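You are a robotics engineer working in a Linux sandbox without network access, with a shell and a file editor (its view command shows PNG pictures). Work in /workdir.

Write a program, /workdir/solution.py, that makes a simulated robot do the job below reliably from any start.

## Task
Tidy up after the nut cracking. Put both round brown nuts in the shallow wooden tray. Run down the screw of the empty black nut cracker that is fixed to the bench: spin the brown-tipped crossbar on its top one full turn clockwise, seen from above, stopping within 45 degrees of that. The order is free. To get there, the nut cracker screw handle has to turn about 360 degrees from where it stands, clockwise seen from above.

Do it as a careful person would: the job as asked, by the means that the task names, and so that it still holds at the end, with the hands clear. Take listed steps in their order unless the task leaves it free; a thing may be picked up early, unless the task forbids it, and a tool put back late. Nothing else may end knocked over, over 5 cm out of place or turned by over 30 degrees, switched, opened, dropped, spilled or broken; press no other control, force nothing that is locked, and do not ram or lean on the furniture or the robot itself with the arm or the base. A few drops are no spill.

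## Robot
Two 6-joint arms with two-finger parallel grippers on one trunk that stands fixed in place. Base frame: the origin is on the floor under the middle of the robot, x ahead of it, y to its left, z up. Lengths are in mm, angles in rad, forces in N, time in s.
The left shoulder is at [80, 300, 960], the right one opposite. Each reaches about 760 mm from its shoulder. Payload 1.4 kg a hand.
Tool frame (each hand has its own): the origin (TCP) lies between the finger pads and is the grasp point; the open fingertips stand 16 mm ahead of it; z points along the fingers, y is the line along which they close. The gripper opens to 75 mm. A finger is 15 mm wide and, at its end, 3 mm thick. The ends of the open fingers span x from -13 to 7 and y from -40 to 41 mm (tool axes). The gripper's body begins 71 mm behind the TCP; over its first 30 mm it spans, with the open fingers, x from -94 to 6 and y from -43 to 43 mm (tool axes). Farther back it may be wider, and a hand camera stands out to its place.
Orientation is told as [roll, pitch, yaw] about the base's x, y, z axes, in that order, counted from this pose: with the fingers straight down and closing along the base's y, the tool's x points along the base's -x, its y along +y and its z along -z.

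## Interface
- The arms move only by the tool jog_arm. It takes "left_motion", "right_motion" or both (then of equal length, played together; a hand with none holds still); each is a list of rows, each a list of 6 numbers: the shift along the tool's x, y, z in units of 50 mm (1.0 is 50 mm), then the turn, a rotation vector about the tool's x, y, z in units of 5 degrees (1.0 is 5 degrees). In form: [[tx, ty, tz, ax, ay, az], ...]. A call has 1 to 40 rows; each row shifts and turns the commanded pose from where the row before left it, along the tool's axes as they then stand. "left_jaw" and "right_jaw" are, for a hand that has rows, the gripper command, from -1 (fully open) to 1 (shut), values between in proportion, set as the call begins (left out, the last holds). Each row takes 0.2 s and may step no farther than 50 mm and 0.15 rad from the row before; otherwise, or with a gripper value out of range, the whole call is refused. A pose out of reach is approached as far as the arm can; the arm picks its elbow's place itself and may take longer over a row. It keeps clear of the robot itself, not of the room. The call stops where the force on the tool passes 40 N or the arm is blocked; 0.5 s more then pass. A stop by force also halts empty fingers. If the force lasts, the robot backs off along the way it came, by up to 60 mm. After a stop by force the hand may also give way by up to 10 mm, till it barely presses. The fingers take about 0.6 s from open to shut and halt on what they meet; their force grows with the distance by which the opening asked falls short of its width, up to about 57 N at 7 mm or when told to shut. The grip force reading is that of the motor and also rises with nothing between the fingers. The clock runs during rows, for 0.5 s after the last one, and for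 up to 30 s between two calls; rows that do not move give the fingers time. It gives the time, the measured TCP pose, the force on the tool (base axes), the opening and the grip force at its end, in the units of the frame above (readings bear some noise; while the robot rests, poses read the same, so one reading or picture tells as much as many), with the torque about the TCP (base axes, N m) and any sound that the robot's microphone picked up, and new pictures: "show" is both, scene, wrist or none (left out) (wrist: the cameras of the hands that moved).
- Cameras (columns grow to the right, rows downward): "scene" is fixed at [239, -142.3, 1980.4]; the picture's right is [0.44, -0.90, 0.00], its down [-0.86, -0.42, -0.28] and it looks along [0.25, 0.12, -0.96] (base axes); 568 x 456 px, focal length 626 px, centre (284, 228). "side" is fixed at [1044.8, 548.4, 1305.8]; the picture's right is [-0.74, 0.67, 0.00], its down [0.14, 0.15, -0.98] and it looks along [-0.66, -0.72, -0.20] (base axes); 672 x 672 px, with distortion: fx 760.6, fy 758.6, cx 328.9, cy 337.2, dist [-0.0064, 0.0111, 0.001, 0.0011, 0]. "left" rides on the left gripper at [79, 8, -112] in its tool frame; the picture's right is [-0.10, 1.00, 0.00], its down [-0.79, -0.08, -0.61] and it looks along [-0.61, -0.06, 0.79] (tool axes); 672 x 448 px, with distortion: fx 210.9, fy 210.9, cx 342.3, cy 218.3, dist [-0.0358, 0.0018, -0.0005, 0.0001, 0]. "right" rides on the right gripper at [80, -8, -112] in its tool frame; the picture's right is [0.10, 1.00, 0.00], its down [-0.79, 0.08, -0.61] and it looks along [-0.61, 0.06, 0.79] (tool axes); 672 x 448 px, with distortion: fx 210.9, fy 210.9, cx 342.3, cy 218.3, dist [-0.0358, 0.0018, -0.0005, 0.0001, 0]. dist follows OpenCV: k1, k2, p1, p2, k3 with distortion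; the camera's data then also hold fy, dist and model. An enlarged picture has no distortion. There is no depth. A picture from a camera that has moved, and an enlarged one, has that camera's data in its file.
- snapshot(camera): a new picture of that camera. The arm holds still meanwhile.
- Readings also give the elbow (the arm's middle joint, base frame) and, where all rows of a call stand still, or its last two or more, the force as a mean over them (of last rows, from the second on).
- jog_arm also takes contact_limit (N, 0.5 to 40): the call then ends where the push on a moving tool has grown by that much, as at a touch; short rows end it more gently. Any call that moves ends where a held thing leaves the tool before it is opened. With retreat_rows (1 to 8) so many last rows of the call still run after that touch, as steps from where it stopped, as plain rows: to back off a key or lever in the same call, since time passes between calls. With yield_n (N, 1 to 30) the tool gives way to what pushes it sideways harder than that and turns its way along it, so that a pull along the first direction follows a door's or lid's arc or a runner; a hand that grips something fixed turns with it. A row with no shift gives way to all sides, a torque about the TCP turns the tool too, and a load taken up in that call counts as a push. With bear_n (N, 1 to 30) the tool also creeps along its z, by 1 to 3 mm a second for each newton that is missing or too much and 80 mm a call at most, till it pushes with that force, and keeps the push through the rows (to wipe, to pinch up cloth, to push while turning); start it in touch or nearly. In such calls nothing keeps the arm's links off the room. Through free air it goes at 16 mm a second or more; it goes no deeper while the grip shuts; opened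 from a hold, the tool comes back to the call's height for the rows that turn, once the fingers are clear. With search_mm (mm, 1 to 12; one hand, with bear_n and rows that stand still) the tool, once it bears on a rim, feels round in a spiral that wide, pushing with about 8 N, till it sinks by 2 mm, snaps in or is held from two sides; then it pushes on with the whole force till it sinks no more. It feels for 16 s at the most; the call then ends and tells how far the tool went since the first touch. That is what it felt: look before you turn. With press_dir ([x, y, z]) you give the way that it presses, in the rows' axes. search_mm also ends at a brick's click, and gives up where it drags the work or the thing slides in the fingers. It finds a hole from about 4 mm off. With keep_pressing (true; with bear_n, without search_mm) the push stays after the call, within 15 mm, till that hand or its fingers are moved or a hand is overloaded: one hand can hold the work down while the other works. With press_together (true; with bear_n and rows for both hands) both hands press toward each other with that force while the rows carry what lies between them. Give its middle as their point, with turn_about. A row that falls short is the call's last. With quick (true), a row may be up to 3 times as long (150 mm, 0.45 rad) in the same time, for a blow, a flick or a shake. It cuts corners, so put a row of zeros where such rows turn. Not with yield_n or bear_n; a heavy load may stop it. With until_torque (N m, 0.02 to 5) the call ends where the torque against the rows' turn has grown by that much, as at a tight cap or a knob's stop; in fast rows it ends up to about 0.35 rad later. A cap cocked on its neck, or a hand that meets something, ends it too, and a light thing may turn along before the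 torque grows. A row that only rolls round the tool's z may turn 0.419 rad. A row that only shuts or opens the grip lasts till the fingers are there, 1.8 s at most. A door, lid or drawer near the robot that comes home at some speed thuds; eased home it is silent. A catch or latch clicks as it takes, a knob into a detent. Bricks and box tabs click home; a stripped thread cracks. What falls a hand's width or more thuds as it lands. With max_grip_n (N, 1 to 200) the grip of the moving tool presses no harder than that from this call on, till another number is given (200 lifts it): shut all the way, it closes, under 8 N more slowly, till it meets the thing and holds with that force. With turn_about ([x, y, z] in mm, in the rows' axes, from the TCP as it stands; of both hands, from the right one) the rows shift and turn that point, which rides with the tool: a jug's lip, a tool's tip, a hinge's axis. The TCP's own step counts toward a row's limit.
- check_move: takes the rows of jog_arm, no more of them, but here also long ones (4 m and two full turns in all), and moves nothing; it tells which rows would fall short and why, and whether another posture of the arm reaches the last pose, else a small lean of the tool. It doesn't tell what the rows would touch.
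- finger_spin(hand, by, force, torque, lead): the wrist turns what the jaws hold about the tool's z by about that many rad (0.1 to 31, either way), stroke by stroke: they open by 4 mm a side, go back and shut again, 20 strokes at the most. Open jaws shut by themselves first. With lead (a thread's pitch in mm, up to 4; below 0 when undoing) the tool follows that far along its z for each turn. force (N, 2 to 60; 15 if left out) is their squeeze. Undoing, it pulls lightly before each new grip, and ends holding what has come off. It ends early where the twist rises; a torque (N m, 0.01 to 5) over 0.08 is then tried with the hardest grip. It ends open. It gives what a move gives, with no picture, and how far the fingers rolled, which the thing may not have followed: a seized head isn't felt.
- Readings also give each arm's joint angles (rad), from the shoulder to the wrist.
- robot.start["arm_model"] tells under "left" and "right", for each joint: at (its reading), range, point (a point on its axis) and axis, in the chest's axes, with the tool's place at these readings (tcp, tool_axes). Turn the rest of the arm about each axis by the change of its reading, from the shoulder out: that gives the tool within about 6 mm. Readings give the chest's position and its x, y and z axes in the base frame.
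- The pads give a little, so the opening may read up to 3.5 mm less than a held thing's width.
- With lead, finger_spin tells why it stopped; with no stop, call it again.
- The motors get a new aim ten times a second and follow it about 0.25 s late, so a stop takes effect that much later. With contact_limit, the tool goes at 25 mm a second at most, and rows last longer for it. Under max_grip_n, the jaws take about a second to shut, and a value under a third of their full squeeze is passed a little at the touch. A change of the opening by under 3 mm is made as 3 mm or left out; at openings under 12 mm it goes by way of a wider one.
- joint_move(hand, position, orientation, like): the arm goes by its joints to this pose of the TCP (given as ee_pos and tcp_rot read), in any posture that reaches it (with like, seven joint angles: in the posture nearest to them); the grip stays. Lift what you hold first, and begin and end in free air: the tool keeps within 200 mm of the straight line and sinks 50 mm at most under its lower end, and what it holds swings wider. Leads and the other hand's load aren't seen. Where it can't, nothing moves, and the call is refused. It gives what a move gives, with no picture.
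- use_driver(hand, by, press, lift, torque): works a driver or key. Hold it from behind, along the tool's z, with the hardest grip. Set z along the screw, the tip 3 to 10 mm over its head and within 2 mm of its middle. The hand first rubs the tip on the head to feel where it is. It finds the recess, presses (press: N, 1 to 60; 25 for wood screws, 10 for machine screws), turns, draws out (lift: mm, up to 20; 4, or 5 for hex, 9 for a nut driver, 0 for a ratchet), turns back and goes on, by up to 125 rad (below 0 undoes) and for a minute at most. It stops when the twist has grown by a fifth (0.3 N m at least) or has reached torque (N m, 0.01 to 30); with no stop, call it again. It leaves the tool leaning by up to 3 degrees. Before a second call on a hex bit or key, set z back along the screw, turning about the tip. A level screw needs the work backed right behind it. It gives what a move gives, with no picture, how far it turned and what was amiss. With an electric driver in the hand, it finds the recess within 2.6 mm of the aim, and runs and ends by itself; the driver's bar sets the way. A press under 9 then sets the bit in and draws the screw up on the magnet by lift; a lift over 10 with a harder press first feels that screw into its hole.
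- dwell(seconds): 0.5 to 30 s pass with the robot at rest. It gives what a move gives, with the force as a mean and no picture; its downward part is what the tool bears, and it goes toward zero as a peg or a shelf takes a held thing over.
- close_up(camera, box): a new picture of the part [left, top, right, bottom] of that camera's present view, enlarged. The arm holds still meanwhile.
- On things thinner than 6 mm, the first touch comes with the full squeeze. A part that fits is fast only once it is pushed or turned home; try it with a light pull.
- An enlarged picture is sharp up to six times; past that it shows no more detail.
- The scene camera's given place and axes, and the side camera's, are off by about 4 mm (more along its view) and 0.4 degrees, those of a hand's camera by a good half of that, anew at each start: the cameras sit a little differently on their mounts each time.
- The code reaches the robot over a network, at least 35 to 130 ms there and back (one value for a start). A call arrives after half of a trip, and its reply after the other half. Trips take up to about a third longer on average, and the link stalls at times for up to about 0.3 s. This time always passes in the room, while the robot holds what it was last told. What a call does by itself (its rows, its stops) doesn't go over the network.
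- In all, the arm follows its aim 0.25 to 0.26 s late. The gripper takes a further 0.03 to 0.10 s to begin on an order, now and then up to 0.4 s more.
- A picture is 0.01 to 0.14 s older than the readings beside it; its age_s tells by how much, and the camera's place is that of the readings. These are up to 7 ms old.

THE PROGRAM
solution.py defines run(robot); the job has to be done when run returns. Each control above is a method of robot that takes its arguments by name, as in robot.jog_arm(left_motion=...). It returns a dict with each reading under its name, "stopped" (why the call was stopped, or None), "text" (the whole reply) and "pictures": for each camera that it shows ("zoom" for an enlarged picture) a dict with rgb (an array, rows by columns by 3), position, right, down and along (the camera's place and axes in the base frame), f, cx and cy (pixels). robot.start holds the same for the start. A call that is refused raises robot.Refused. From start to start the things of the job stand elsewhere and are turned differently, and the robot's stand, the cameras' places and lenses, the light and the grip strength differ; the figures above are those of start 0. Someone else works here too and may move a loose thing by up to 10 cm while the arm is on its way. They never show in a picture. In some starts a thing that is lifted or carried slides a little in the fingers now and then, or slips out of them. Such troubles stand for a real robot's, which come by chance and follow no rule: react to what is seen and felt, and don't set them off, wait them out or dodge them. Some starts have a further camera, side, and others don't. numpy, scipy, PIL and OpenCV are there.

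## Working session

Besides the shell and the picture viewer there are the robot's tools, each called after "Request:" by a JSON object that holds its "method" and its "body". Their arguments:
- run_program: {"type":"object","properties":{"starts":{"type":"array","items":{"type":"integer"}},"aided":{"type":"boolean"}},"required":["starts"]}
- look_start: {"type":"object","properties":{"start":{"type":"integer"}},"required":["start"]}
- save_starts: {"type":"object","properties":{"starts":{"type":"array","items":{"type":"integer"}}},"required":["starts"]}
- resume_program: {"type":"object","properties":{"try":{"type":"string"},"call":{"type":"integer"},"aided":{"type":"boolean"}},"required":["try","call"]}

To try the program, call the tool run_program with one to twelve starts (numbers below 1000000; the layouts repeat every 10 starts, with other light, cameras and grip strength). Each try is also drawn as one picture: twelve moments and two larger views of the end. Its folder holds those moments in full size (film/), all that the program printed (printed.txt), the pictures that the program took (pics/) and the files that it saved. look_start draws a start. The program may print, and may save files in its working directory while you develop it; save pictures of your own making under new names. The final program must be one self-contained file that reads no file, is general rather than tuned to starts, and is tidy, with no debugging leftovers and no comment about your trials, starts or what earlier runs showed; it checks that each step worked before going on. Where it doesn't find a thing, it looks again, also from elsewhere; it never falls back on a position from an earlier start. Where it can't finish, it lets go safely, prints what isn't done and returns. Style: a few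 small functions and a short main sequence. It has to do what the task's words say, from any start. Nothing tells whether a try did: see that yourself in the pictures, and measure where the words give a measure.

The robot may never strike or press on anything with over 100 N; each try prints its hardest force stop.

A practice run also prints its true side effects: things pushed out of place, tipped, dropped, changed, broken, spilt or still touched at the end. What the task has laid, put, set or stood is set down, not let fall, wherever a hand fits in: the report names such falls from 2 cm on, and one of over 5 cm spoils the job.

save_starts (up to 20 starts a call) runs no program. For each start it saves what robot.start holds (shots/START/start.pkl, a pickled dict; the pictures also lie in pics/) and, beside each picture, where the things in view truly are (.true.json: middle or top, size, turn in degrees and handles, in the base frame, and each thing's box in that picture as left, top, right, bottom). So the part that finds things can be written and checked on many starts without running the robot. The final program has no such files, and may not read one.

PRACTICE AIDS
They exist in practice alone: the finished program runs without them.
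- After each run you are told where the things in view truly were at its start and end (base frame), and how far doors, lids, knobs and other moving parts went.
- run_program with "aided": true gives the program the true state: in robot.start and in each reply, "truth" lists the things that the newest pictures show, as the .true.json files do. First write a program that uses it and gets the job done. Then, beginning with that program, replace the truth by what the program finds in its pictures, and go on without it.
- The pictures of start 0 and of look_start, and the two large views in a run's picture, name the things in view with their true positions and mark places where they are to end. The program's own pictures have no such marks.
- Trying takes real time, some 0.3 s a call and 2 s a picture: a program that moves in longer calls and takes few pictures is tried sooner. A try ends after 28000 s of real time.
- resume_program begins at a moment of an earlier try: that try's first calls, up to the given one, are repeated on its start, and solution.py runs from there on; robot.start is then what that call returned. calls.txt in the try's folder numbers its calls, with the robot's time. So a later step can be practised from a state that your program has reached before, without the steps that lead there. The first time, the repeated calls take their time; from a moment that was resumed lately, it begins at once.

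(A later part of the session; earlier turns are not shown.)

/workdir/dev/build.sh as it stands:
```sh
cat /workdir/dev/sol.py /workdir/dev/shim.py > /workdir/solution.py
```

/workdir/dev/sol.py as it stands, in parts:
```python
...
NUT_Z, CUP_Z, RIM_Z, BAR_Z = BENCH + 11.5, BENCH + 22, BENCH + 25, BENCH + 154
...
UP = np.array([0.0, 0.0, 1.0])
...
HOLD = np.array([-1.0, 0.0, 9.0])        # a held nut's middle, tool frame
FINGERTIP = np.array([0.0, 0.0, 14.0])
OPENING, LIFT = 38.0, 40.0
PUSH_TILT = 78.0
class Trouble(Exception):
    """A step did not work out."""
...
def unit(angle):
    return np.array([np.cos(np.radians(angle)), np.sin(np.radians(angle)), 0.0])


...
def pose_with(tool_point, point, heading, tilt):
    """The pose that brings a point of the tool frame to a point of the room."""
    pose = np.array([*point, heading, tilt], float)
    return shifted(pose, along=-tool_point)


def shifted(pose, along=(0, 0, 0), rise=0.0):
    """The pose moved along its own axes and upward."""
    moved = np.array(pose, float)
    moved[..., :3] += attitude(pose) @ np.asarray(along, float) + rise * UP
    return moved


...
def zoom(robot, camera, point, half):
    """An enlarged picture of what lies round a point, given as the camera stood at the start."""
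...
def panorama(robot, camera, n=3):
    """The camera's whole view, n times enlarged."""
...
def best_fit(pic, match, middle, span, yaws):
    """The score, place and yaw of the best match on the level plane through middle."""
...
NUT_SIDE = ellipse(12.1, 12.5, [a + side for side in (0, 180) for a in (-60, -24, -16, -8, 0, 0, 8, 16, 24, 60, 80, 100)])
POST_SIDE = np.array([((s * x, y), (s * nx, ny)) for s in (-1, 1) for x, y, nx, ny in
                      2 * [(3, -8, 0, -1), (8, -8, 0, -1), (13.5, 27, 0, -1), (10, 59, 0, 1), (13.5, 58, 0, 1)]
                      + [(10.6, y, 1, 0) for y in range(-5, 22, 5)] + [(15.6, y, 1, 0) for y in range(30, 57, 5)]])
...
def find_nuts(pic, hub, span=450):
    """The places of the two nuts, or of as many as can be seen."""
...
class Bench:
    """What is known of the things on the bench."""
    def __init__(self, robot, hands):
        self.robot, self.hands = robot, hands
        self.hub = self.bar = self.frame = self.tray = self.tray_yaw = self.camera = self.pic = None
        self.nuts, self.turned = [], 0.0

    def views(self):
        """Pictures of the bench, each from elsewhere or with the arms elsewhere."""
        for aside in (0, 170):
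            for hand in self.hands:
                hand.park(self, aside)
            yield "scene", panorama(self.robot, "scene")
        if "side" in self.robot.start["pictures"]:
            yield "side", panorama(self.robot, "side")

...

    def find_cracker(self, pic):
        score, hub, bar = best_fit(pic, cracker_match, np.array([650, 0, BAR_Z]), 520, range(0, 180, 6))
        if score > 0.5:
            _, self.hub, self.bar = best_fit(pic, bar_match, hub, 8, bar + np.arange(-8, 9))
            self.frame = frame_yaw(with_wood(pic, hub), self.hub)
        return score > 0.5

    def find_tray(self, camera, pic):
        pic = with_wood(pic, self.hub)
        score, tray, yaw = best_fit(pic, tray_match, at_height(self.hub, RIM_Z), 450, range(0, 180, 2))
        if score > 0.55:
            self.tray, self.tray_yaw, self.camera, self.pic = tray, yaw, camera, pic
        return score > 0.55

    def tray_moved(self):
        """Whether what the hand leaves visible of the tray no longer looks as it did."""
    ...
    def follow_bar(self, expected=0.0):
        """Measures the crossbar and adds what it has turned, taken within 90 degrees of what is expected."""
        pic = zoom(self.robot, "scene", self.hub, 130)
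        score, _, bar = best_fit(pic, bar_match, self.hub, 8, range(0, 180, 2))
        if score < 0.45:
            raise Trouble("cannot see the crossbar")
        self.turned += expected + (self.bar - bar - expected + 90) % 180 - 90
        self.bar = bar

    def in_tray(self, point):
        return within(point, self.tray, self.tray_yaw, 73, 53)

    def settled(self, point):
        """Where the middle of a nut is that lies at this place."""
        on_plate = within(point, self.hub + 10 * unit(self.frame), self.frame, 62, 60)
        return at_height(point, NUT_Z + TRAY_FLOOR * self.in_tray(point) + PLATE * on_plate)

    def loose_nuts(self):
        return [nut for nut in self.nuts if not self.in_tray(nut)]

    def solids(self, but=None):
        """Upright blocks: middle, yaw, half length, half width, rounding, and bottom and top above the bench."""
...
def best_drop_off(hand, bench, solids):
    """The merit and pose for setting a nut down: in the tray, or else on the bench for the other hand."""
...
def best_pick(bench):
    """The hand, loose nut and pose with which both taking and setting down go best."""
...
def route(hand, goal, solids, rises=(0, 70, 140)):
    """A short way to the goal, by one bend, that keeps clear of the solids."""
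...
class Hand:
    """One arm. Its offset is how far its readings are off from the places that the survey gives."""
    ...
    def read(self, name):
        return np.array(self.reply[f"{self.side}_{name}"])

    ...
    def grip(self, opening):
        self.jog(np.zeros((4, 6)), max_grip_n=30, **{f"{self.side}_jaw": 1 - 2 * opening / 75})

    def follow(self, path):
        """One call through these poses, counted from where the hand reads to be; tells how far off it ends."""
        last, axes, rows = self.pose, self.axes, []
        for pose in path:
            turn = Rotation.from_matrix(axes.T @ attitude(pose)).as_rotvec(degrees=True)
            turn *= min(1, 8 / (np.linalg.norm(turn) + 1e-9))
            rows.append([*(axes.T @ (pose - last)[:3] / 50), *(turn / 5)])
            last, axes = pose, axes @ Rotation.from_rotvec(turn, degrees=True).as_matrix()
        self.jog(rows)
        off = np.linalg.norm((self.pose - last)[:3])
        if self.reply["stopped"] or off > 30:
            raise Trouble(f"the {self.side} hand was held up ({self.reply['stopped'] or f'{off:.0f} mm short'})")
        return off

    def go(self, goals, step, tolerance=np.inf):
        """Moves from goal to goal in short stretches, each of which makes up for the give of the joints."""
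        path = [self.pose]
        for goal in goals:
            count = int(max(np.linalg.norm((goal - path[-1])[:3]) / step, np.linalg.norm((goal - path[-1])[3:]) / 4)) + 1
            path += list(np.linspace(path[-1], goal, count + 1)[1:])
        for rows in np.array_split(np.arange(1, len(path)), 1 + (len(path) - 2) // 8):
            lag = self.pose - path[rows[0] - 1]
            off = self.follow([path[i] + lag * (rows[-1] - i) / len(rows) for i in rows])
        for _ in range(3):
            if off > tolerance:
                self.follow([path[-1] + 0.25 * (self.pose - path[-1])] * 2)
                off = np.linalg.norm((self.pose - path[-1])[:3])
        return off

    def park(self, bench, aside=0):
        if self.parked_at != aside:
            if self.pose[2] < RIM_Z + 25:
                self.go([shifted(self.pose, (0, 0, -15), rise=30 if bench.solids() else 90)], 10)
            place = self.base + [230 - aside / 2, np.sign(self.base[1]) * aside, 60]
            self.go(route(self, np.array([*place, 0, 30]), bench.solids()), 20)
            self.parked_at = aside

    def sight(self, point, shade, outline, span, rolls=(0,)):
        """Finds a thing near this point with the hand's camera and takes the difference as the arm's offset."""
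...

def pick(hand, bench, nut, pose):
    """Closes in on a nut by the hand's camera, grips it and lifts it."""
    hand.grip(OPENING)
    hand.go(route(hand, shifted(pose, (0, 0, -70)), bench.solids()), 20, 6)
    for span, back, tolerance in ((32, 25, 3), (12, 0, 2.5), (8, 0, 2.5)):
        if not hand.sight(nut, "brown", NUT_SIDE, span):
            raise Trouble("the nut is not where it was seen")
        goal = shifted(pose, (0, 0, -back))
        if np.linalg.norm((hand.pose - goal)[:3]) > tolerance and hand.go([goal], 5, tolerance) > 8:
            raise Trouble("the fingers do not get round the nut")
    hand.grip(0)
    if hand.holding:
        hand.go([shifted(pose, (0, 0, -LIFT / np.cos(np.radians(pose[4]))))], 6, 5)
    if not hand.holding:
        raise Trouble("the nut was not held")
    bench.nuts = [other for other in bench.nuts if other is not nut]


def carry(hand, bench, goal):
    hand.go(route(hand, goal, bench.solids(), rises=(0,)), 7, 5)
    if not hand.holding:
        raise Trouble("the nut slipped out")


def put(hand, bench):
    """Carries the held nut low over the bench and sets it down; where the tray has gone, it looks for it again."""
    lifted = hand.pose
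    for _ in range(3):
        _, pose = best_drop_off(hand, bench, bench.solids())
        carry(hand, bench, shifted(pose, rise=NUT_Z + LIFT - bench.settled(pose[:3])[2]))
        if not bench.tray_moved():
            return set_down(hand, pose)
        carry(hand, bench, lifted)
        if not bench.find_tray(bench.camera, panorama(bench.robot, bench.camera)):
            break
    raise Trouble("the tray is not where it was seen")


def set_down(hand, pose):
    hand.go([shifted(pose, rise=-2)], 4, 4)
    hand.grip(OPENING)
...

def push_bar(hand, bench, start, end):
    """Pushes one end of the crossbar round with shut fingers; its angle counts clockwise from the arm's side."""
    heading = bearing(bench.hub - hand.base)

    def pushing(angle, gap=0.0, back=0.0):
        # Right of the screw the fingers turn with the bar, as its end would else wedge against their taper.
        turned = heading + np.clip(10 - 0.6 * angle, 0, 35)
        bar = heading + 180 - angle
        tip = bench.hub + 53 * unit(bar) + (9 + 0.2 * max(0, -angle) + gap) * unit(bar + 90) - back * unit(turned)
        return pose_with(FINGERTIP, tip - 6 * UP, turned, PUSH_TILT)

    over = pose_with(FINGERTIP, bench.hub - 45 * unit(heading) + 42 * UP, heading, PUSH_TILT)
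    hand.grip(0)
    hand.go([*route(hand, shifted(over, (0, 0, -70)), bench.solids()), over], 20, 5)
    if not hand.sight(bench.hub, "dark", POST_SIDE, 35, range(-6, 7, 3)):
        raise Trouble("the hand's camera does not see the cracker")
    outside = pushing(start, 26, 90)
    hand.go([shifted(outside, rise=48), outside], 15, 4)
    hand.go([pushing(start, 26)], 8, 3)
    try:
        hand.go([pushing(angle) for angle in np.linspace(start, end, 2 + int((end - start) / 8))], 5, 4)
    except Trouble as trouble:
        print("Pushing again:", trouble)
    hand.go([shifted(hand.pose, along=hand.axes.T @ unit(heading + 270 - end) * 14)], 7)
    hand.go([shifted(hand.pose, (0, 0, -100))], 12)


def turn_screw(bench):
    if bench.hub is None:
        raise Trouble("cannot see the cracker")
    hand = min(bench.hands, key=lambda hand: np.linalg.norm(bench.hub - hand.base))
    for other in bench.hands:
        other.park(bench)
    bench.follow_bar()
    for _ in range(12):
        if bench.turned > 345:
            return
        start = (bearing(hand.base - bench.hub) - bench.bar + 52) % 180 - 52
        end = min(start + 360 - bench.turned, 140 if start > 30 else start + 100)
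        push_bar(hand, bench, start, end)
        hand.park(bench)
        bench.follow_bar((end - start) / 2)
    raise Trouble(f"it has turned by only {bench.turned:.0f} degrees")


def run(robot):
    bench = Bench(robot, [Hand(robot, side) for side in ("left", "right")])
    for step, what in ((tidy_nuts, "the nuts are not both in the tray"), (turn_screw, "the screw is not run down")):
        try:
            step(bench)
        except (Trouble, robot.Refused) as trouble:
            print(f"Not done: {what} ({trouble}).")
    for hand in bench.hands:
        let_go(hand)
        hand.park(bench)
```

```bash
cd /workdir; head -90 runs/010_start3/log.txt; sed -n 310,330p dev/sol.py
```

```text
  go [ 263.6  381.1 1027.3    0.1   14.9] [ 290.1  299.8 1020.1    0.    30. ] (20,)
   2 l n5 [ 261.7  382.9 1027.6    0.    14.6] [-1.9  1.8  0.2 -0.1 -0.3] w75.0 g0 F [2. 3. 4.]   
   3 l n5 [ 292.5  298.3 1021.4   -0.5   30. ] [ 2.4 -1.5  1.3 -0.5  0. ] w75.0 g0 F [1. 1. 2.]   
  go  [ 397.3 -299.2  988.     0.4    0.1] (10,)
   5 r n6 [ 396.2 -299.8  933.2    0.4   -1. ] [-1.1 -0.6 -7.1 -0.  -1.1] w75.0 g0 F [-2.  1. -3.]   
   7 r n5 [ 398.7 -299.4  990.4    0.4    0.6] [ 1.4 -0.2  2.4  0.   0.5] w75.0 g0 F [5. 1. 1.]   
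  go [ 344.4 -299.8 1005.2    0.2   15.3] [ 290.1 -300.2 1020.1    0.    30. ] (20,)
   9 r n8 [ 287.3 -298.9 1024.7    0.1   29.9] [-2.8  1.3  4.6  0.1 -0.1] w75.0 g0 F [ 2. -0.  3.]   
 FIT cracker_match 1.13 [ 502.6  349.  1034. ] 42.0
 FIT bar_match 1.18 [ 501.2  346.2 1034. ] 45.0
 FIT tray_match 0.6 [474.7 491.9 905. ] 112.0
SURVEY (array([ 501.2,  346.2, 1034. ]), 45.0, 0.0, array([474.7, 491.9, 905. ]), 112.0, [array([369.4, 284.2, 891.5]), array([436.5, 249.5, 891.5])])
   24 l n4 [ 292.3  297.9 1021.3    0.    30.2]  w37.0 g0 F [1. 1. 1.]   
  go [306.7 292.2 987.6  -1.4  33.6] [321.2 286.6 954.   -2.9  37. ] (20, 6)
   26 l n4 [320.8 288.8 954.5  -2.5  37.2] [-0.4  2.2  0.5  0.4  0.2] w37.0 g0 F [3. 1. 2.]   
 SIGHT2 0.81 [-0.6  1.1 -5.4] dist 209
SIGHT (True, array([-0.6,  1.1, -5.4]))
  go  [348.2 285.2 918.1  -2.9  37. ] (5, 3)
   28 l n5 [333.4 285.4 938.8  -2.7  37.1] [-1.4 -1.  -0.2 -0.   0. ] w37.0 g0 F [-2.  1.  1.]   
   29 l n5 [350.  285.2 918.3  -3.3  36.8] [ 1.8  0.   0.3 -0.4 -0.2] w37.0 g0 F [-1. -0.  2.]   
 SIGHT3 0.77 [ 3.1  2.3 -1.8] dist 167
SIGHT (True, array([ 2.5,  3.3, -7.3]))
  go  [363.2 284.5 898.1  -2.9  37. ] (5, 2.5)
   31 l n6 [363.1 282.3 901.7  -3.1  37.2] [-0.1 -2.2  3.6 -0.2  0.2] w37.0 g0 F [-2.  0.  6.]   
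   32 l n2 [363.2 282.8 901.5  -3.   37.2] [ 0.  -1.2  2.5 -0.1  0.1] w37.0 g0 F [-3. -1.  9.]   
   33 l n2 [363.2 283.1 901.2  -3.   37.2] [ 0.  -1.   2.2 -0.1  0.2] w37.0 g0 F [-8. -2. 11.]   
   34 l n2 [363.3 283.3 901.1  -3.1  37.2] [ 0.1 -0.9  2.2 -0.1  0.1] w37.0 g0 F [-7. -0. 12.]   
 SIGHT4 0.84 [0.1 1.  0. ] dist 145
SIGHT (True, array([ 2.6,  4.3, -7.3]))
  go  [363.2 284.5 898.1  -2.9  37. ] (5, 2.5)
   35 l n1 [363.3 282.3 900.9  -3.1  37.2] [ 0.1 -2.2  2.8 -0.2  0.2] w37.0 g0 F [-7. -1. 16.]   
   36 l n2 [363.3 282.3 900.9  -3.1  37.2] [ 0.1 -1.6  2.1 -0.2  0.1] w37.0 g0 F [-10.   1.  15.]   
   37 l n2 [363.3 281.8 900.8  -3.3  37.2] [ 0.1 -2.1  2.  -0.3  0.1] w37.0 g0 F [-10.   1.  19.]   
   38 l n2 [363.2 283.  899.5  -3.2  37.1] [-0.  -0.8  0.7 -0.2  0.1] w37.2 g0 F [-9.  1. 20.]   
   40 l n4 [365.1 279.8 900.2  -3.9  37.9]  w24.5 g28 F [-10.  -1.  18.]   
  go  [333.1 286.  938.1  -2.9  37. ] (6, 5)
   41 l n5 [350.8 292.1 902.6  -1.8  36.5] [  3.5   8.8 -18.7   1.6  -0.9] w24.5 g27 F [ 2. -1. -0.]   
   43 l n4 [327.3 291.3 932.5  -2.1  35.9] [-5.8  5.3 -5.6  0.8 -1.1] w24.5 g28 F [-2.  2. -3.]   
   44 l n2 [330.5 287.5 936.7  -2.9  36.6] [-1.1  0.2 -0.  -0.2 -0.1] w24.5 g27 F [ 0.  1. -2.]   
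  go [332.6 311.5 937.4  10.   36.8] [474.6 475.5 938.1  23.   37. ] (7, 5)
   46 l n7 [344.3 323.5 939.   11.2  36.4] [-2.  -3.9  1.5 -0.1 -0.4] w24.5 g27 F [-4. -3. -2.]   
   48 l n7 [380.9 364.7 939.8  14.6  36.9] [2.6 0.3 2.2 0.3 0. ] w24.5 g27 F [-2. -2. -2.]   
   50 l n7 [409.8 401.  937.8  16.9  36.9] [-0.6 -0.5 -0.  -0.2 -0. ] w24.5 g27 F [-3. -2. -1.]   
   52 l n7 [442.6 438.8 939.6  19.8  37.5] [ 0.1  0.3  1.6 -0.2  0.6] w24.5 g27 F [-4. -2. -2.]   
   54 l n7 [476.2 474.5 939.3  22.8  37.5] [ 1.7 -1.1  1.2 -0.2  0.5] w24.5 g27 F [-4. -2. -2.]   
 corr 0.97 n 3789
TRAY_MOVED False
  go  [474.6 475.5 900.6  23.   37. ] (4, 4)
   56 l n5 [477.1 475.8 924.2  22.9  37.3] [1.7 0.8 4.2 0.  0.1] w24.5 g28 F [ 0. -0.  2.]   
   57 l n5 [477.7 477.8 906.7  23.   38. ] [3.2 2.2 6.1 0.  1. ] w24.5 g27 F [ 1. -1.  3.]   
   58 l n2 [478.  478.1 906.4  23.1  38.2] [2.7 2.  4.3 0.1 1. ] w24.5 g27 F [0. 0. 4.]   
   59 l n2 [478.5 476.8 905.9  23.   38.4] [3.1 0.6 3.8 0.  1.1] w24.5 g27 F [-4. -1.  5.]   
   60 l n2 [478.4 477.  905.9  22.9  38.3] [ 2.9  1.1  4.  -0.1  1. ] w24.5 g27 F [-3. -0.  5.]   
   62 l n4 [477.7 479.2 906.3  23.4  38.5]  w37.5 g0 F [-2. -0.  5.]   
  go  [469.2 475.5 948.   23.4  38.5] (10,)
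   63 l n5 [459.8 470.9 919.1  23.5  33. ] [ -9.3  -4.6 -28.9   0.   -5.5] w37.5 g0 F [-0. -1. -1.]   
  go  [452.3 467.6 961.6  23.5  33. ] (10,)
   65 l n5 [451.  467.9 961.7  23.5  33. ] [-1.3  0.3  0.   0.1  0. ] w37.5 g0 F [-1. -1. -2.]   
  go [370.6 383.8 990.9  11.8  31.5] [ 290.1  299.8 1020.1    0.    30. ] (20,)
   67 l n6 [373.5 384.8 996.8  12.   33. ] [3.  0.9 5.9 0.3 1.5] w37.5 g0 F [3. 2. 1.]   
   69 l n6 [ 287.5  299.  1020.5   -0.7   29.9] [-2.6 -0.8  0.4 -0.7 -0.1] w37.5 g0 F [2. 2. 1.]   
 FIT bar_match 1.12 [ 502.6  344.8 1034. ] 44.0
FOLLOW_BAR (44.0, 1.0)
PUSH left -38 62
   72 l n4 [ 285.7  299.1 1020.    -0.4   29.7]  w0.0 g43 F [2. 1. 1.]   
  go [ 330.2  316.  1056.7    2.8   53.9] [ 442.8  340.1 1078.9    6.    78. ] (20, 5)
   74 l n6 [ 324.6  312.9 1053.5    2.1   50. ] [ 0.8 -0.7  2.  -0.3 -0.4] w0.0 g43 F [ 2. -0.  2.]   
   76 l n6 [ 362.9  327.5 1081.9    4.8   70.9] [ 0.9 -0.6 -1.1 -0.3 -0.2] w0.0 g43 F [ 1. -1.  3.]   
   77 l n6 [ 439.2  341.9 1073.6    6.1   77.7] [-3.6  1.8 -5.4  0.1 -0.3] w0.0 g43 F [-4. -1. -2.]   
   78 l n2 [ 442.4  341.2 1082.7    6.1   78.7] [0.5 0.7 5.1 0.  0.8] w0.0 g43 F [-3. -0. -2.]   
 SIGHT5 0.92 [-3.3 -7.9  3.2] dist 181
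SIGHT (True, array([-0.7, -3.6, -4.1]))
  go [ 411.8  213.8 1078.9   38.8   78. ] [ 411.8  213.8 1030.9   38.8   78. ] (15, 4)
   81 l n7 [ 423.4  254.7 1078.2   28.9   78.1] [ 1.4  0.3 -0.9 -0.  -0.1] w0.0 g43 F [-4.  5. -4.]   
   83 l n7 [ 412.7  213.4 1036.7   38.9   77.9] [ 0.9 -0.4  5.8  0.1 -0.1] w0.0 g43 F [-0. -2.  2.]   
   84 l n2 [ 412.2  213.4 1032.4   38.9   77.8] [ 0.1 -0.3  0.   0.1 -0.2] w0.0 g43 F [0. 0. 2.]   
  go  [ 482.   270.1 1030.9   38.8   78. ] (8, 3)
   86 l n6 [ 446.5  240.3 1032.8   39.1   78.4] [-0.6 -1.5  1.1  0.3  0.5] w0.0 g43 F [-2. -2.  3.]   
   87 l n6 [ 479.9  272.2 1023.5   38.6   77.7] [-2.1  2.  -7.4 -0.2 -0.3] w0.0 g43 F [-5.  1. -1.]   
   88 l n2 [ 483.4  270.6 1030.2   38.7   78.1] [ 1.9 -0.1  1.1 -0.1  0.2] w0.0 g43 F [-2.  2. -1.]   
  go [ 463.9  288.9 1030.9   38.8   78. ] [ 450.5  383.7 1030.9    6.    78. ] (5, 4)
   90 l n8 [ 457.3  293.3 1031.    34.5   77.8] [ 1.2 -1.7  0.1  0.3 -0.2] w0.0 g43 F [ 3. -2. -0.]   
   92 l n8 [ 436.4  325.7 1033.5   15.3   78.1] [ 0.3 -2.7  2.6 -0.4  0.1] w0.0 g43 F [ 2. -1.  0.]   
   95 l n8 [ 435.5  360.1 1030.3    5.9   77.8] [-0.3  0.9 -0.6 -0.1 -0.2] w0.0 g43 F [-2. -3.  0.]   
   97 l n8 [ 446.5  384.5 1023.7    6.6   77.1] [-4.   0.8 -7.2  0.6 -0.9] w0.0 g43 F [-4. -2. -1.]   
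   98 l n2 [ 448.9  385.5 1026.6    6.2   77.2] [-0.6  1.6 -2.5  0.1 -0.6] w0.0 g43 F [-3. -1. -3.]   
   99 l n2 [ 449.4  384.2 1026.5    5.9   77.1] [-0.7  0.1 -3.3 -0.2 -0.7] w0.0 g43 F [-3. -0. -2.]   
   100 l n2 [ 449.4  384.6 1026.8    5.9   77.2] [-0.8  0.8 -3.  -0.1 -0.6] w0.0 g43 F [-0.  0. -2.]   
  go  [ 437.8  376.7 1026.8    5.9   77.2] (7,)
   101 l n2 [ 442.8  378.9 1040.6    5.6   79.3] [ 5.   2.1 13.8 -0.2  2.1] w0.0 g44 F [3. 2. 2.]   
        hub, back = self.hub, unit(self.frame)
        blocks = [(hub + 10 * back, self.frame, 62, 60, 0, 0, PLATE), (hub, 0, 0, 0, 41, 0, 28), (hub, 0, 0, 0, 16, 50, 162),
                  (hub + 54 * back, 0, 0, 0, 12, 0, 123), (hub + 27 * back, self.frame, 27, 0, 12, 99, 123),
                  (hub, self.bar, 63, 0, 9, 144, 163)]
        for turn, away, half in ((0, 73, 53), (90, 53, 73), (180, 73, 53), (270, 53, 73)):
            blocks.append((self.tray + away * unit(self.tray_yaw + turn), self.tray_yaw + turn, 0, half, 2, 0, 25))
        return blocks + [(nut, 0, 0, 0, 12.5, 0, nut[2] + 12 - BENCH) for nut in self.nuts if nut is not but]


# ---------------------------------------------------------------- planning

def hand_balls():
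    """The hand as balls (x, y, z, radius; tool frame), strung along its edges."""
    y = OPENING / 2
    half = [((4, y + 1.5, 14, 2), (-3, y + 11, -55, 11)), ((-5, y + 1.5, 14, 2), (-52, y + 8, -42, 8)),
            ((-52, y + 8, -42, 8), (-84, y + 11, -58, 11)), ((-83, 31, -73, 12), (-4, 31, -73, 12))]
    middle = [((-83, -31, -73, 12), (-83, 31, -73, 12)), ((-45, 0, -100, 28), (-45, 0, -190, 28)),
              ((-85, 0, -95, 15), (-100, 0, -170, 40)), ((-10, 0, -120, 10), (70, 0, -120, 10)),
              ((88, -8, -118, 19), (88, 8, -118, 19))]
    rods = [*half, *np.multiply(half, [1, -1, 1, 1]), *middle]
    return np.concatenate([np.linspace(a, b, 2 + int(np.linalg.norm(np.subtract(a, b)) / (10 + a[3]))) for a, b in rods])
```

```bash
cd /workdir; for s in 0 7; do echo == $s; grep -n -A9 "TRAY_MOVED" runs/010_start$s/log.txt | cut -c1-130; done; grep -h -B6 -A4 "w2[0-9]\.. g2[0-9] F" runs/010_start7/log.txt | head -40 | cut -c1-130
```

```text
== 0
45:TRAY_MOVED False
46-  go  [577.9 -28.1 900.1 -32.3  41. ] (4, 4)
47-   57 l n5 [577.6 -27.4 911.4 -32.3  40.1] [-1.1  1.2 -8.3  0.  -1.1] w24.5 g27 F [ 4. -2.  1.]   
48-   58 l n5 [579.5 -28.7 903.9 -32.3  41.5] [ 1.5 -0.6  3.7  0.1  0.5] w24.2 g26 F [11. -8.  2.]   
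49-   59 l n2 [579.3 -28.5 902.9 -32.4  41.7] [ 0.9 -0.2  1.8 -0.1  0.6] w24.2 g27 F [-5.  2. -0.]   
50-   61 l n4 [579.1 -28.7 903.1 -32.4  41.7]  w38.4 g0 F [-1.  1.  0.]   
51-  go  [570.6 -23.3 944.3 -32.4  41.7] (10,)
52-   62 l n5 [569.  -22.4 928.3 -32.4  39.9] [ -1.7   1.  -16.    0.   -1.8] w38.4 g0 F [-0.  0. -3.]   
53-  go [464.4  68.8 974.  -16.2  34.9] [ 289.9  300.  1019.8    0.    30. ] (20,)
54-   65 l n8 [467.4  66.1 982.1 -17.2  36.2] [ 2.9 -2.7  8.  -1.   1.3] w38.4 g0 F [ 6. -2.  2.]   
--
90:TRAY_MOVED False
91-  go  [534.1 -19.3 900.6   0.3  37. ] (4, 4)
92-   108 r n5 [534.1 -18.8 920.6   0.2  36.7] [-0.4  0.6  0.9 -0.1 -0.2] w25.0 g28 F [4. 2. 2.]   
93-   109 r n5 [535.5 -18.3 906.9   0.3  37.6] [ 1.4  1.   6.3 -0.   0.6] w25.0 g28 F [1. 0. 4.]   
94-   110 r n2 [535.8 -19.  906.9   0.1  38. ] [ 1.3  0.   4.7 -0.2  0.8] w25.0 g29 F [3. 2. 5.]   
95-   112 r n2 [535.6 -18.5 906.8   0.1  38. ] [ 1.1  0.7  4.6 -0.2  0.7] w25.0 g29 F [1. 2. 4.]   
96-   112 r n2 [536.2 -19.2 906.5   0.3  37.9] [ 1.7 -0.1  4.3  0.   0.6] w25.0 g28 F [-2. -2.  5.]   
97-   114 r n4 [536.7 -17.7 905.8   0.5  38.2]  w37.9 g0 F [-3. -2.  4.]   
98-  go  [527.4 -17.8 947.6   0.5  38.2] (10,)
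99-   116 r n5 [524.3 -22.8 919.7   0.7  35.2] [ -3.1  -5.  -27.9   0.2  -3. ] w37.9 g0 F [-2. -3. -2.]   
== 7
46:TRAY_MOVED False
47-  go  [692.  151.1 899.4 -13.3  47. ] (4, 4)
48-   57 l n5 [690.2 151.1 903.7 -13.1  45.3] [ -2.1  -0.2 -15.1   0.1  -1.7] w24.2 g29 F [10. -3.  1.]   
49-   58 l n5 [693.  151.1 902.5 -13.4  47.4] [ 1.  -0.   3.1 -0.2  0.4] w24.2 g28 F [ 9. -3.  1.]   
50-   60 l n4 [693.  151.  902.4 -13.4  47.4]  w38.2 g0 F [ 5. -2.  0.]   
51-  go  [682.3 153.6 942.6 -13.4  47.4] (10,)
52-   61 l n5 [681.5 153.9 935.5 -13.4  47. ] [-0.8  0.3 -7.   0.  -0.5] w38.2 g0 F [-1. -0. -2.]   
53-  go [485.7 227.  977.8  -6.7  38.5] [ 289.9  300.  1020.     0.    30. ] (20,)
54-   64 l n8 [541.2 206.6 972.3  -8.9  41.9] [ 2.1 -0.4  6.1 -0.4  1.1] w38.2 g0 F [ 6. -2.  1.]   
55-   66 l n7 [414.9 254.2 997.8  -4.1  36.2] [0.4 0.7 4.7 0.2 0.8] w38.2 g0 F [ 5. -2.  2.]   
--
93:TRAY_MOVED False
94-  go  [627.1  -1.5 894.9  17.6  47. ] (4, 4)
95-   111 r n6 [626.   -0.3 904.8  17.7  46. ] [-1.3  0.1 -9.3 -0.  -1.1] w24.7 g30 F [10.  5.  1.]   
96-   113 r n5 [630.2   1.1 900.7  17.6  47.9] [ 3.1  2.6  5.8 -0.   0.9] w24.7 g30 F [13.  8.  2.]   
97-   114 r n2 [630.5   0.2 900.1  17.5  48.1] [ 2.6  1.   3.7 -0.1  0.8] w24.7 g30 F [7. 4. 2.]   
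98-   115 r n2 [630.2   0.4 899.8  17.5  48.2] [ 2.2  1.4  3.6 -0.1  0.9] w24.7 g30 F [4. 2. 1.]   
99-   116 r n2 [630.3  -0.1 899.6  17.6  48.2] [ 2.4  0.9  3.5 -0.   0.9] w24.7 g30 F [4. 3. 1.]   
100-   117 r n4 [631.4   1.5 901.5  17.7  48.8]  w37.7 g0 F [1. 1. 0.]   ['right hand out of reach, approached as far as the arm c
101-  go  [620.6  -1.9 941.4  17.7  48.8] (10,)
102-   119 r n5 [610.3  -9.6 916.2  17.7  47.4] [-10.4  -7.7 -25.2  -0.   -1.4] w37.7 g0 F [ 2.  1. -3.]   
--
140:TRAY_MOVED False
141-  go  [656.  116.  900.1 -17.2  41. ] (4, 4)
142-   165 l n5 [655.9 116.7 903.7 -17.3  39.5] [  0.    0.2 -11.4  -0.2  -1.2] w24.2 g30 F [11. -5.  2.]   
143-   167 l n4 [656.1 116.3 903.1 -17.2  40.9] [ 0.2  0.3  3.  -0.1 -0.1] w24.2 g29 F [ 7. -2.  1.]   
144-   168 l n4 [656.5 116.4 902.2 -17.2  41.1]  w38.2 g0 F [ 4. -2. -0.]   
145-  go  [647.1 119.3 943.5 -17.2  41.1] (10,)
146-   170 l n5 [646.8 119.8 936.9 -17.2  40.9] [-0.3  0.5 -6.6  0.  -0.2] w38.2 g0 F [-1. -0. -2.]   
147-  go [468.4 209.9 978.5  -8.6  35.5] [ 289.9  300.  1020.     0.    30. ] (20,)
148-   172 l n8 [519.4 181.8 976.2 -11.5  38. ] [ 2.4 -3.5  9.1 -0.5  1.1] w38.2 g0 F [ 6. -2.  2.]   
149-   174 l n7 [402.9 243.  994.1  -5.4  34. ] [-0.5  0.3  0.6  0.   0.6] w38.2 g0 F [ 3. -1.  2.]   
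SIGHT (True, array([-15. , -17.1,   6.4]))
  go  [627.5   0.9 896.9 -27.8  47. ] (5, 2.5)
   39 l n2 [631.5  -2.7 898.3 -27.7  48.1] [ 4.  -3.6  1.4  0.1  1.1] w39.8 g0 F [0. 0. 2.]   
   40 l n2 [631.8  -1.5 898.6 -27.6  48.2] [ 3.3 -1.5  1.4  0.1  0.9] w39.8 g0 F [ 7. -4.  2.]   
   40 l n2 [630.4  -0.9 898.5 -27.6  48.1] [ 1.8 -1.2  1.2  0.1  0.8] w39.8 g0 F [ 4. -2.  0.]   
   42 l n2 [627.5   1.  898.3 -27.6  47.1] [-0.7  0.6  1.   0.2 -0.2] w39.8 g0 F [ 2. -2.  1.]   
   44 l n4 [627.    0.6 898.3 -27.9  47. ]  w24.2 g28 F [ 6. -3.  2.]   
  go  [589.6  20.9 936.9 -27.8  47. ] (6, 5)
   45 l n5 [601.4  13.9 899.5 -27.9  43.5] [ -6.9   3.2 -18.1  -0.1  -3.5] w24.2 g28 F [ 6. -4. -1.]   
   47 l n5 [587.5  23.1 935.6 -27.8  46. ] [-2.   2.2 -1.3 -0.  -1. ] w24.2 g29 F [ 7. -4.  2.]   
  go [604.8  17.1 936.3 -20.5  46.5] [692.  151.1 936.9 -13.3  47. ] (7, 5)
   49 l n7 [618.9  39.9 951.8 -19.2  48.4] [-1.  -0.5 15.5  0.1  1.8] w24.2 g28 F [ 0. -2. -0.]   
   51 l n7 [646.7  80.6 936.3 -16.8  46.6] [ 0.2 -0.6 -0.2  0.3 -0.2] w24.2 g29 F [ 0. -1.  0.]   
   53 l n6 [669.2 116.2 935.1 -15.4  46.8] [-0.   0.  -1.6 -0.3 -0.1] w24.2 g29 F [-16.   5.  -4.]   
   55 l n6 [692.7 151.5 938.2 -13.1  47.1] [0.7 0.4 1.3 0.2 0.1] w24.2 g29 F [-16.   5.  -4.]   
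 corr 0.95 n 5507
TRAY_MOVED False
  go  [692.  151.1 899.4 -13.3  47. ] (4, 4)
   57 l n5 [690.2 151.1 903.7 -13.1  45.3] [ -2.1  -0.2 -15.1   0.1  -1.7] w24.2 g29 F [10. -3.  1.]   
   58 l n5 [693.  151.1 902.5 -13.4  47.4] [ 1.  -0.   3.1 -0.2  0.4] w24.2 g28 F [ 9. -3.  1.]   
   60 l n4 [693.  151.  902.4 -13.4  47.4]  w38.2 g0 F [ 5. -2.  0.]   
  go  [682.3 153.6 942.6 -13.4  47.4] (10,)
   61 l n5 [681.5 153.9 935.5 -13.4  47. ] [-0.8  0.3 -7.   0.  -0.5] w38.2 g0 F [-1. -0. -2.]   
  go [485.7 227.  977.8  -6.7  38.5] [ 289.9  300.  1020.     0.    30. ] (20,)
--
 SIGHT12 0.84 [-1.9  2.2  0.5] dist 141
SIGHT (True, array([-13. , -15.3,   6.4]))
  go  [635.2  10.2 896.9 -26.7  47. ] (5, 2.5)
   149 l n1 [637.6   7.9 898.3 -26.6  47.3] [ 2.4 -2.3  1.4  0.1  0.3] w38.2 g0 F [ 6. -6.  3.]   
   150 l n2 [637.3   8.3 897.8 -26.8  47.8] [ 1.5 -1.3  0.6 -0.   0.7] w38.2 g0 F [-3.  0.  2.]   
   151 l n2 [635.4   9.4 897.9 -27.   47.4] [-0.3 -0.3  0.8 -0.2  0.2] w38.2 g0 F [-8.  2. -2.]   
   153 l n4 [635.4   9.3 897.9 -27.1  47.4]  w24.2 g29 F [-3.  1.  0.]   
  go  [596.9  29.5 936.9 -26.7  47. ] (6, 5)
   155 l n5 [614.9  21.9 899.3 -26.9  45.1] [ -1.3   2.5 -18.1   0.   -2.1] w24.2 g29 F [ 9. -5.  1.]   
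   156 l n5 [595.5  32.1 936.8 -26.8  46.3] [-1.4  2.6 -0.1 -0.  -0.7] w24.2 g30 F [ 9. -4.  2.]   
  go [590.7  39.1 937.2 -22.   43.6] [656.  116.  937.6 -17.2  41. ] (7, 5)
   160 l n6 [606.4  57.8 948.2 -20.4  44.2] [-1.7 -1.8 10.9  0.3  1.2] w24.2 g30 F [-7.  3. -2.]   
   162 l n6 [634.8  91.  939.4 -18.8  42.2] [ 0.6  0.6  1.9 -0.   0.3] w24.2 g30 F [-12.   5.  -3.]   
   164 l n5 [655.8 117.  933.9 -16.9  40.3] [-0.1  1.  -3.7  0.2 -0.7] w24.2 g30 F [-13.   4.  -3.]   
 corr 0.94 n 8485
```

```bash
cd /workdir; cp dev/sol.py dev/sol_v1.py; cat > /tmp/ed.py <<'EOF'
p='/workdir/dev/sol.py'; s=open(p).read()
def rep(a,b):
    global s
    assert s.count(a)==1,(s.count(a),a); s=s.replace(a,b)
def between(a,b,new):
    global s
    i=s.index(a); j=s.index(b,i) if b else len(s); s=s[:i]+new+s[j:]

rep("self.nuts, self.turned = [], 0.0","self.nuts, self.placed, self.turned = [], [], 0.0")
between("    def views(self):","    def find_cracker(self, pic):",'''    def cameras(self):
        """The cameras to try in turn, each from elsewhere or with the arms elsewhere."""
        for aside in (0, 170):
            for hand in self.hands:
                hand.park(self, aside)
            yield "scene"
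        if "side" in self.robot.start["pictures"]:
            yield "side"

    def survey(self):
        """Looks until the cracker, the tray and a loose nut or both nuts have been seen."""
        tray_seen = False
        for camera in self.cameras():
            pic = panorama(self.robot, camera)
            if self.hub is None and not self.find_cracker(pic):
                continue
            tray_seen = tray_seen or self.find_tray(camera, pic)
            if tray_seen:
                self.nuts = self.with_hidden([self.settled(nut) for nut in find_nuts(pic, self.hub)])
                if self.loose_nuts() or len(self.nuts) == 2:
                    return
        raise Trouble(f"cannot see {'both nuts' if tray_seen else 'the cracker' if self.hub is None else 'the tray'}")

    def with_hidden(self, seen):
        """Adds the nuts that a hand's camera saw lying in the tray and that this view does not show."""
        unseen = [nut for nut in self.placed if self.in_tray(nut) and all(np.linalg.norm(nut - other) > 24 for other in seen)]
        return (seen + unseen[:max(0, len(self.placed) - sum(map(self.in_tray, seen)))])[:2]

''')
between("        pic = zoom(self.robot, \"scene\", self.hub, 130)","    def in_tray(",'''        for camera in self.cameras():
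            score, _, bar = best_fit(zoom(self.robot, camera, self.hub, 130), bar_match, self.hub, 12, range(0, 180, 2))
            if score > 0.45:
                self.turned += expected + (self.bar - bar - expected + 90) % 180 - 90
                self.bar = bar
                return
        raise Trouble("cannot see the crossbar")

''')
rep("or off > 30:","or off > 50:")
rep("1 + (len(path) - 2) // 8):","1 + (len(path) - 2) // 6):")
rep("rise=30 if bench.solids() else 90)], 10)","rise=30 if bench.solids() else 90)], 10, 12)")
between("def pick(hand, bench, nut, pose):","def push_bar(",'''def pick(hand, bench, nut, pose):
    """Closes in on a nut by the hand's camera, grips it and lifts it."""
    hand.grip(OPENING)
    hand.go(route(hand, shifted(pose, (0, 0, -70)), bench.solids()), 20, 6)
    for span, back in ((32, 25), (12, 0), (8, 0)):
        if not hand.sight(nut, "brown", NUT_SIDE, span):
            raise Trouble("the nut is not where it was seen")
        goal = shifted(pose, (0, 0, -back))
        if np.linalg.norm((hand.pose - goal)[:3]) > 4 and hand.go([goal], 5, 3) > 9:
            raise Trouble("the fingers do not get round the nut")
    hand.offset[2] += hand.pose[2] - pose[2]
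    hand.grip(0)
    if not hand.holding:
        raise Trouble("the nut was not gripped")
    bench.nuts = [other for other in bench.nuts if other is not nut]
    hand.go([shifted(pose, (0, 0, -LIFT / np.cos(np.radians(pose[4]))))], 6, 8)


def carry(hand, bench, pose):
    """Brings the held nut, low over the bench, above its place."""
    if hand.holding:
        above = shifted(pose, rise=NUT_Z + LIFT - bench.settled(pose[:3])[2])
        hand.go(route(hand, above, bench.solids(), rises=(0,)), 7, 5)
    if not hand.holding:
        raise Trouble("the nut slipped out")


def lower(hand, pose):
    """Whether the held nut comes down to its place."""
    return hand.go([shifted(pose, rise=-2)], 4, 5) < 14


def release(hand):
    hand.grip(OPENING)
    hand.go([shifted(hand.pose, (0, 0, -10), rise=35)], 9, 10)


def put(hand, bench):
    """Sets the held nut down and looks whether it lies there."""
    _, pose = best_drop_off(hand, bench, bench.solids())
    carry(hand, bench, pose)
    if bench.tray_moved():
        raise Trouble("the tray is not where it was seen")
    if not lower(hand, pose):
        hand.go([shifted(hand.pose, rise=15)], 5, 8)
        raise Trouble("something is in the nut's way")
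    release(hand)
    place = bench.settled(shifted(pose, HOLD)[:3])
    bench.nuts.append(place)
    if bench.in_tray(place) and hand.sight(place, "brown", NUT_SIDE, 12):
        bench.placed.append(place)


def put_back(hand, bench, pose):
    """Sets a nut that is still held down where it was taken."""
    if hand.holding:
        hand.go(route(hand, shifted(pose, rise=LIFT), bench.solids(), rises=(0,)), 7, 5)
        lower(hand, pose)
        release(hand)


def tidy_nuts(bench):
    for _ in range(12):
        bench.survey()
        if not bench.loose_nuts():
            return
        hand, nut, pose = best_pick(bench)
        try:
            pick(hand, bench, nut, pose)
            put(hand, bench)
        except Trouble as trouble:
            print("Trying again:", trouble)
            put_back(hand, bench, pose)
    raise Trouble("too many tries")


def sight_screw(hand, bench, heading):
    """Finds the screw's post with the hand's camera, from one of several places above the crossbar."""
    for turn, back, rise in ((0, 45, 42), (-20, 65, 55), (20, 25, 42)):
        over = pose_with(FINGERTIP, bench.hub - back * unit(heading + turn) + rise * UP, heading + turn, PUSH_TILT)
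        hand.go([*route(hand, shifted(over, (0, 0, -70)), bench.solids()), over], 20, 5)
        if hand.sight(bench.hub, "dark", POST_SIDE, 35, range(-6, 7, 3)):
            return
    raise Trouble("the hand's camera does not see the cracker")


''')
between("    over = pose_with(FINGERTIP, bench.hub - 45","    outside = pushing(",'''    hand.grip(0)
    sight_screw(hand, bench, heading)
''')
rep('''    for other in bench.hands:
        other.park(bench)
    bench.follow_bar()''','''    bench.follow_bar()''')
rep('''        hand.park(bench)
        bench.follow_bar((end''','''        bench.follow_bar((end''')
between("def run(robot):",None,'''def withdraw(bench):
    for hand in bench.hands:
        hand.park(bench)


def run(robot):
    bench = Bench(robot, [Hand(robot, side) for side in ("left", "right")])
    for step, what in ((tidy_nuts, "putting both nuts in the tray"), (turn_screw, "running the screw down"),
                       (withdraw, "taking the hands away")):
        try:
            step(bench)
        except (Trouble, robot.Refused) as trouble:
            print(f"Not done: {what} ({trouble}).")
''')
open(p,'w').write(s)
EOF
python3 /tmp/ed.py && sh dev/build.sh && python3 -c "
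import os; os.chdir('/tmp'); exec(open('/workdir/solution.py').read()); print('ok')"
```

```text
ok
```

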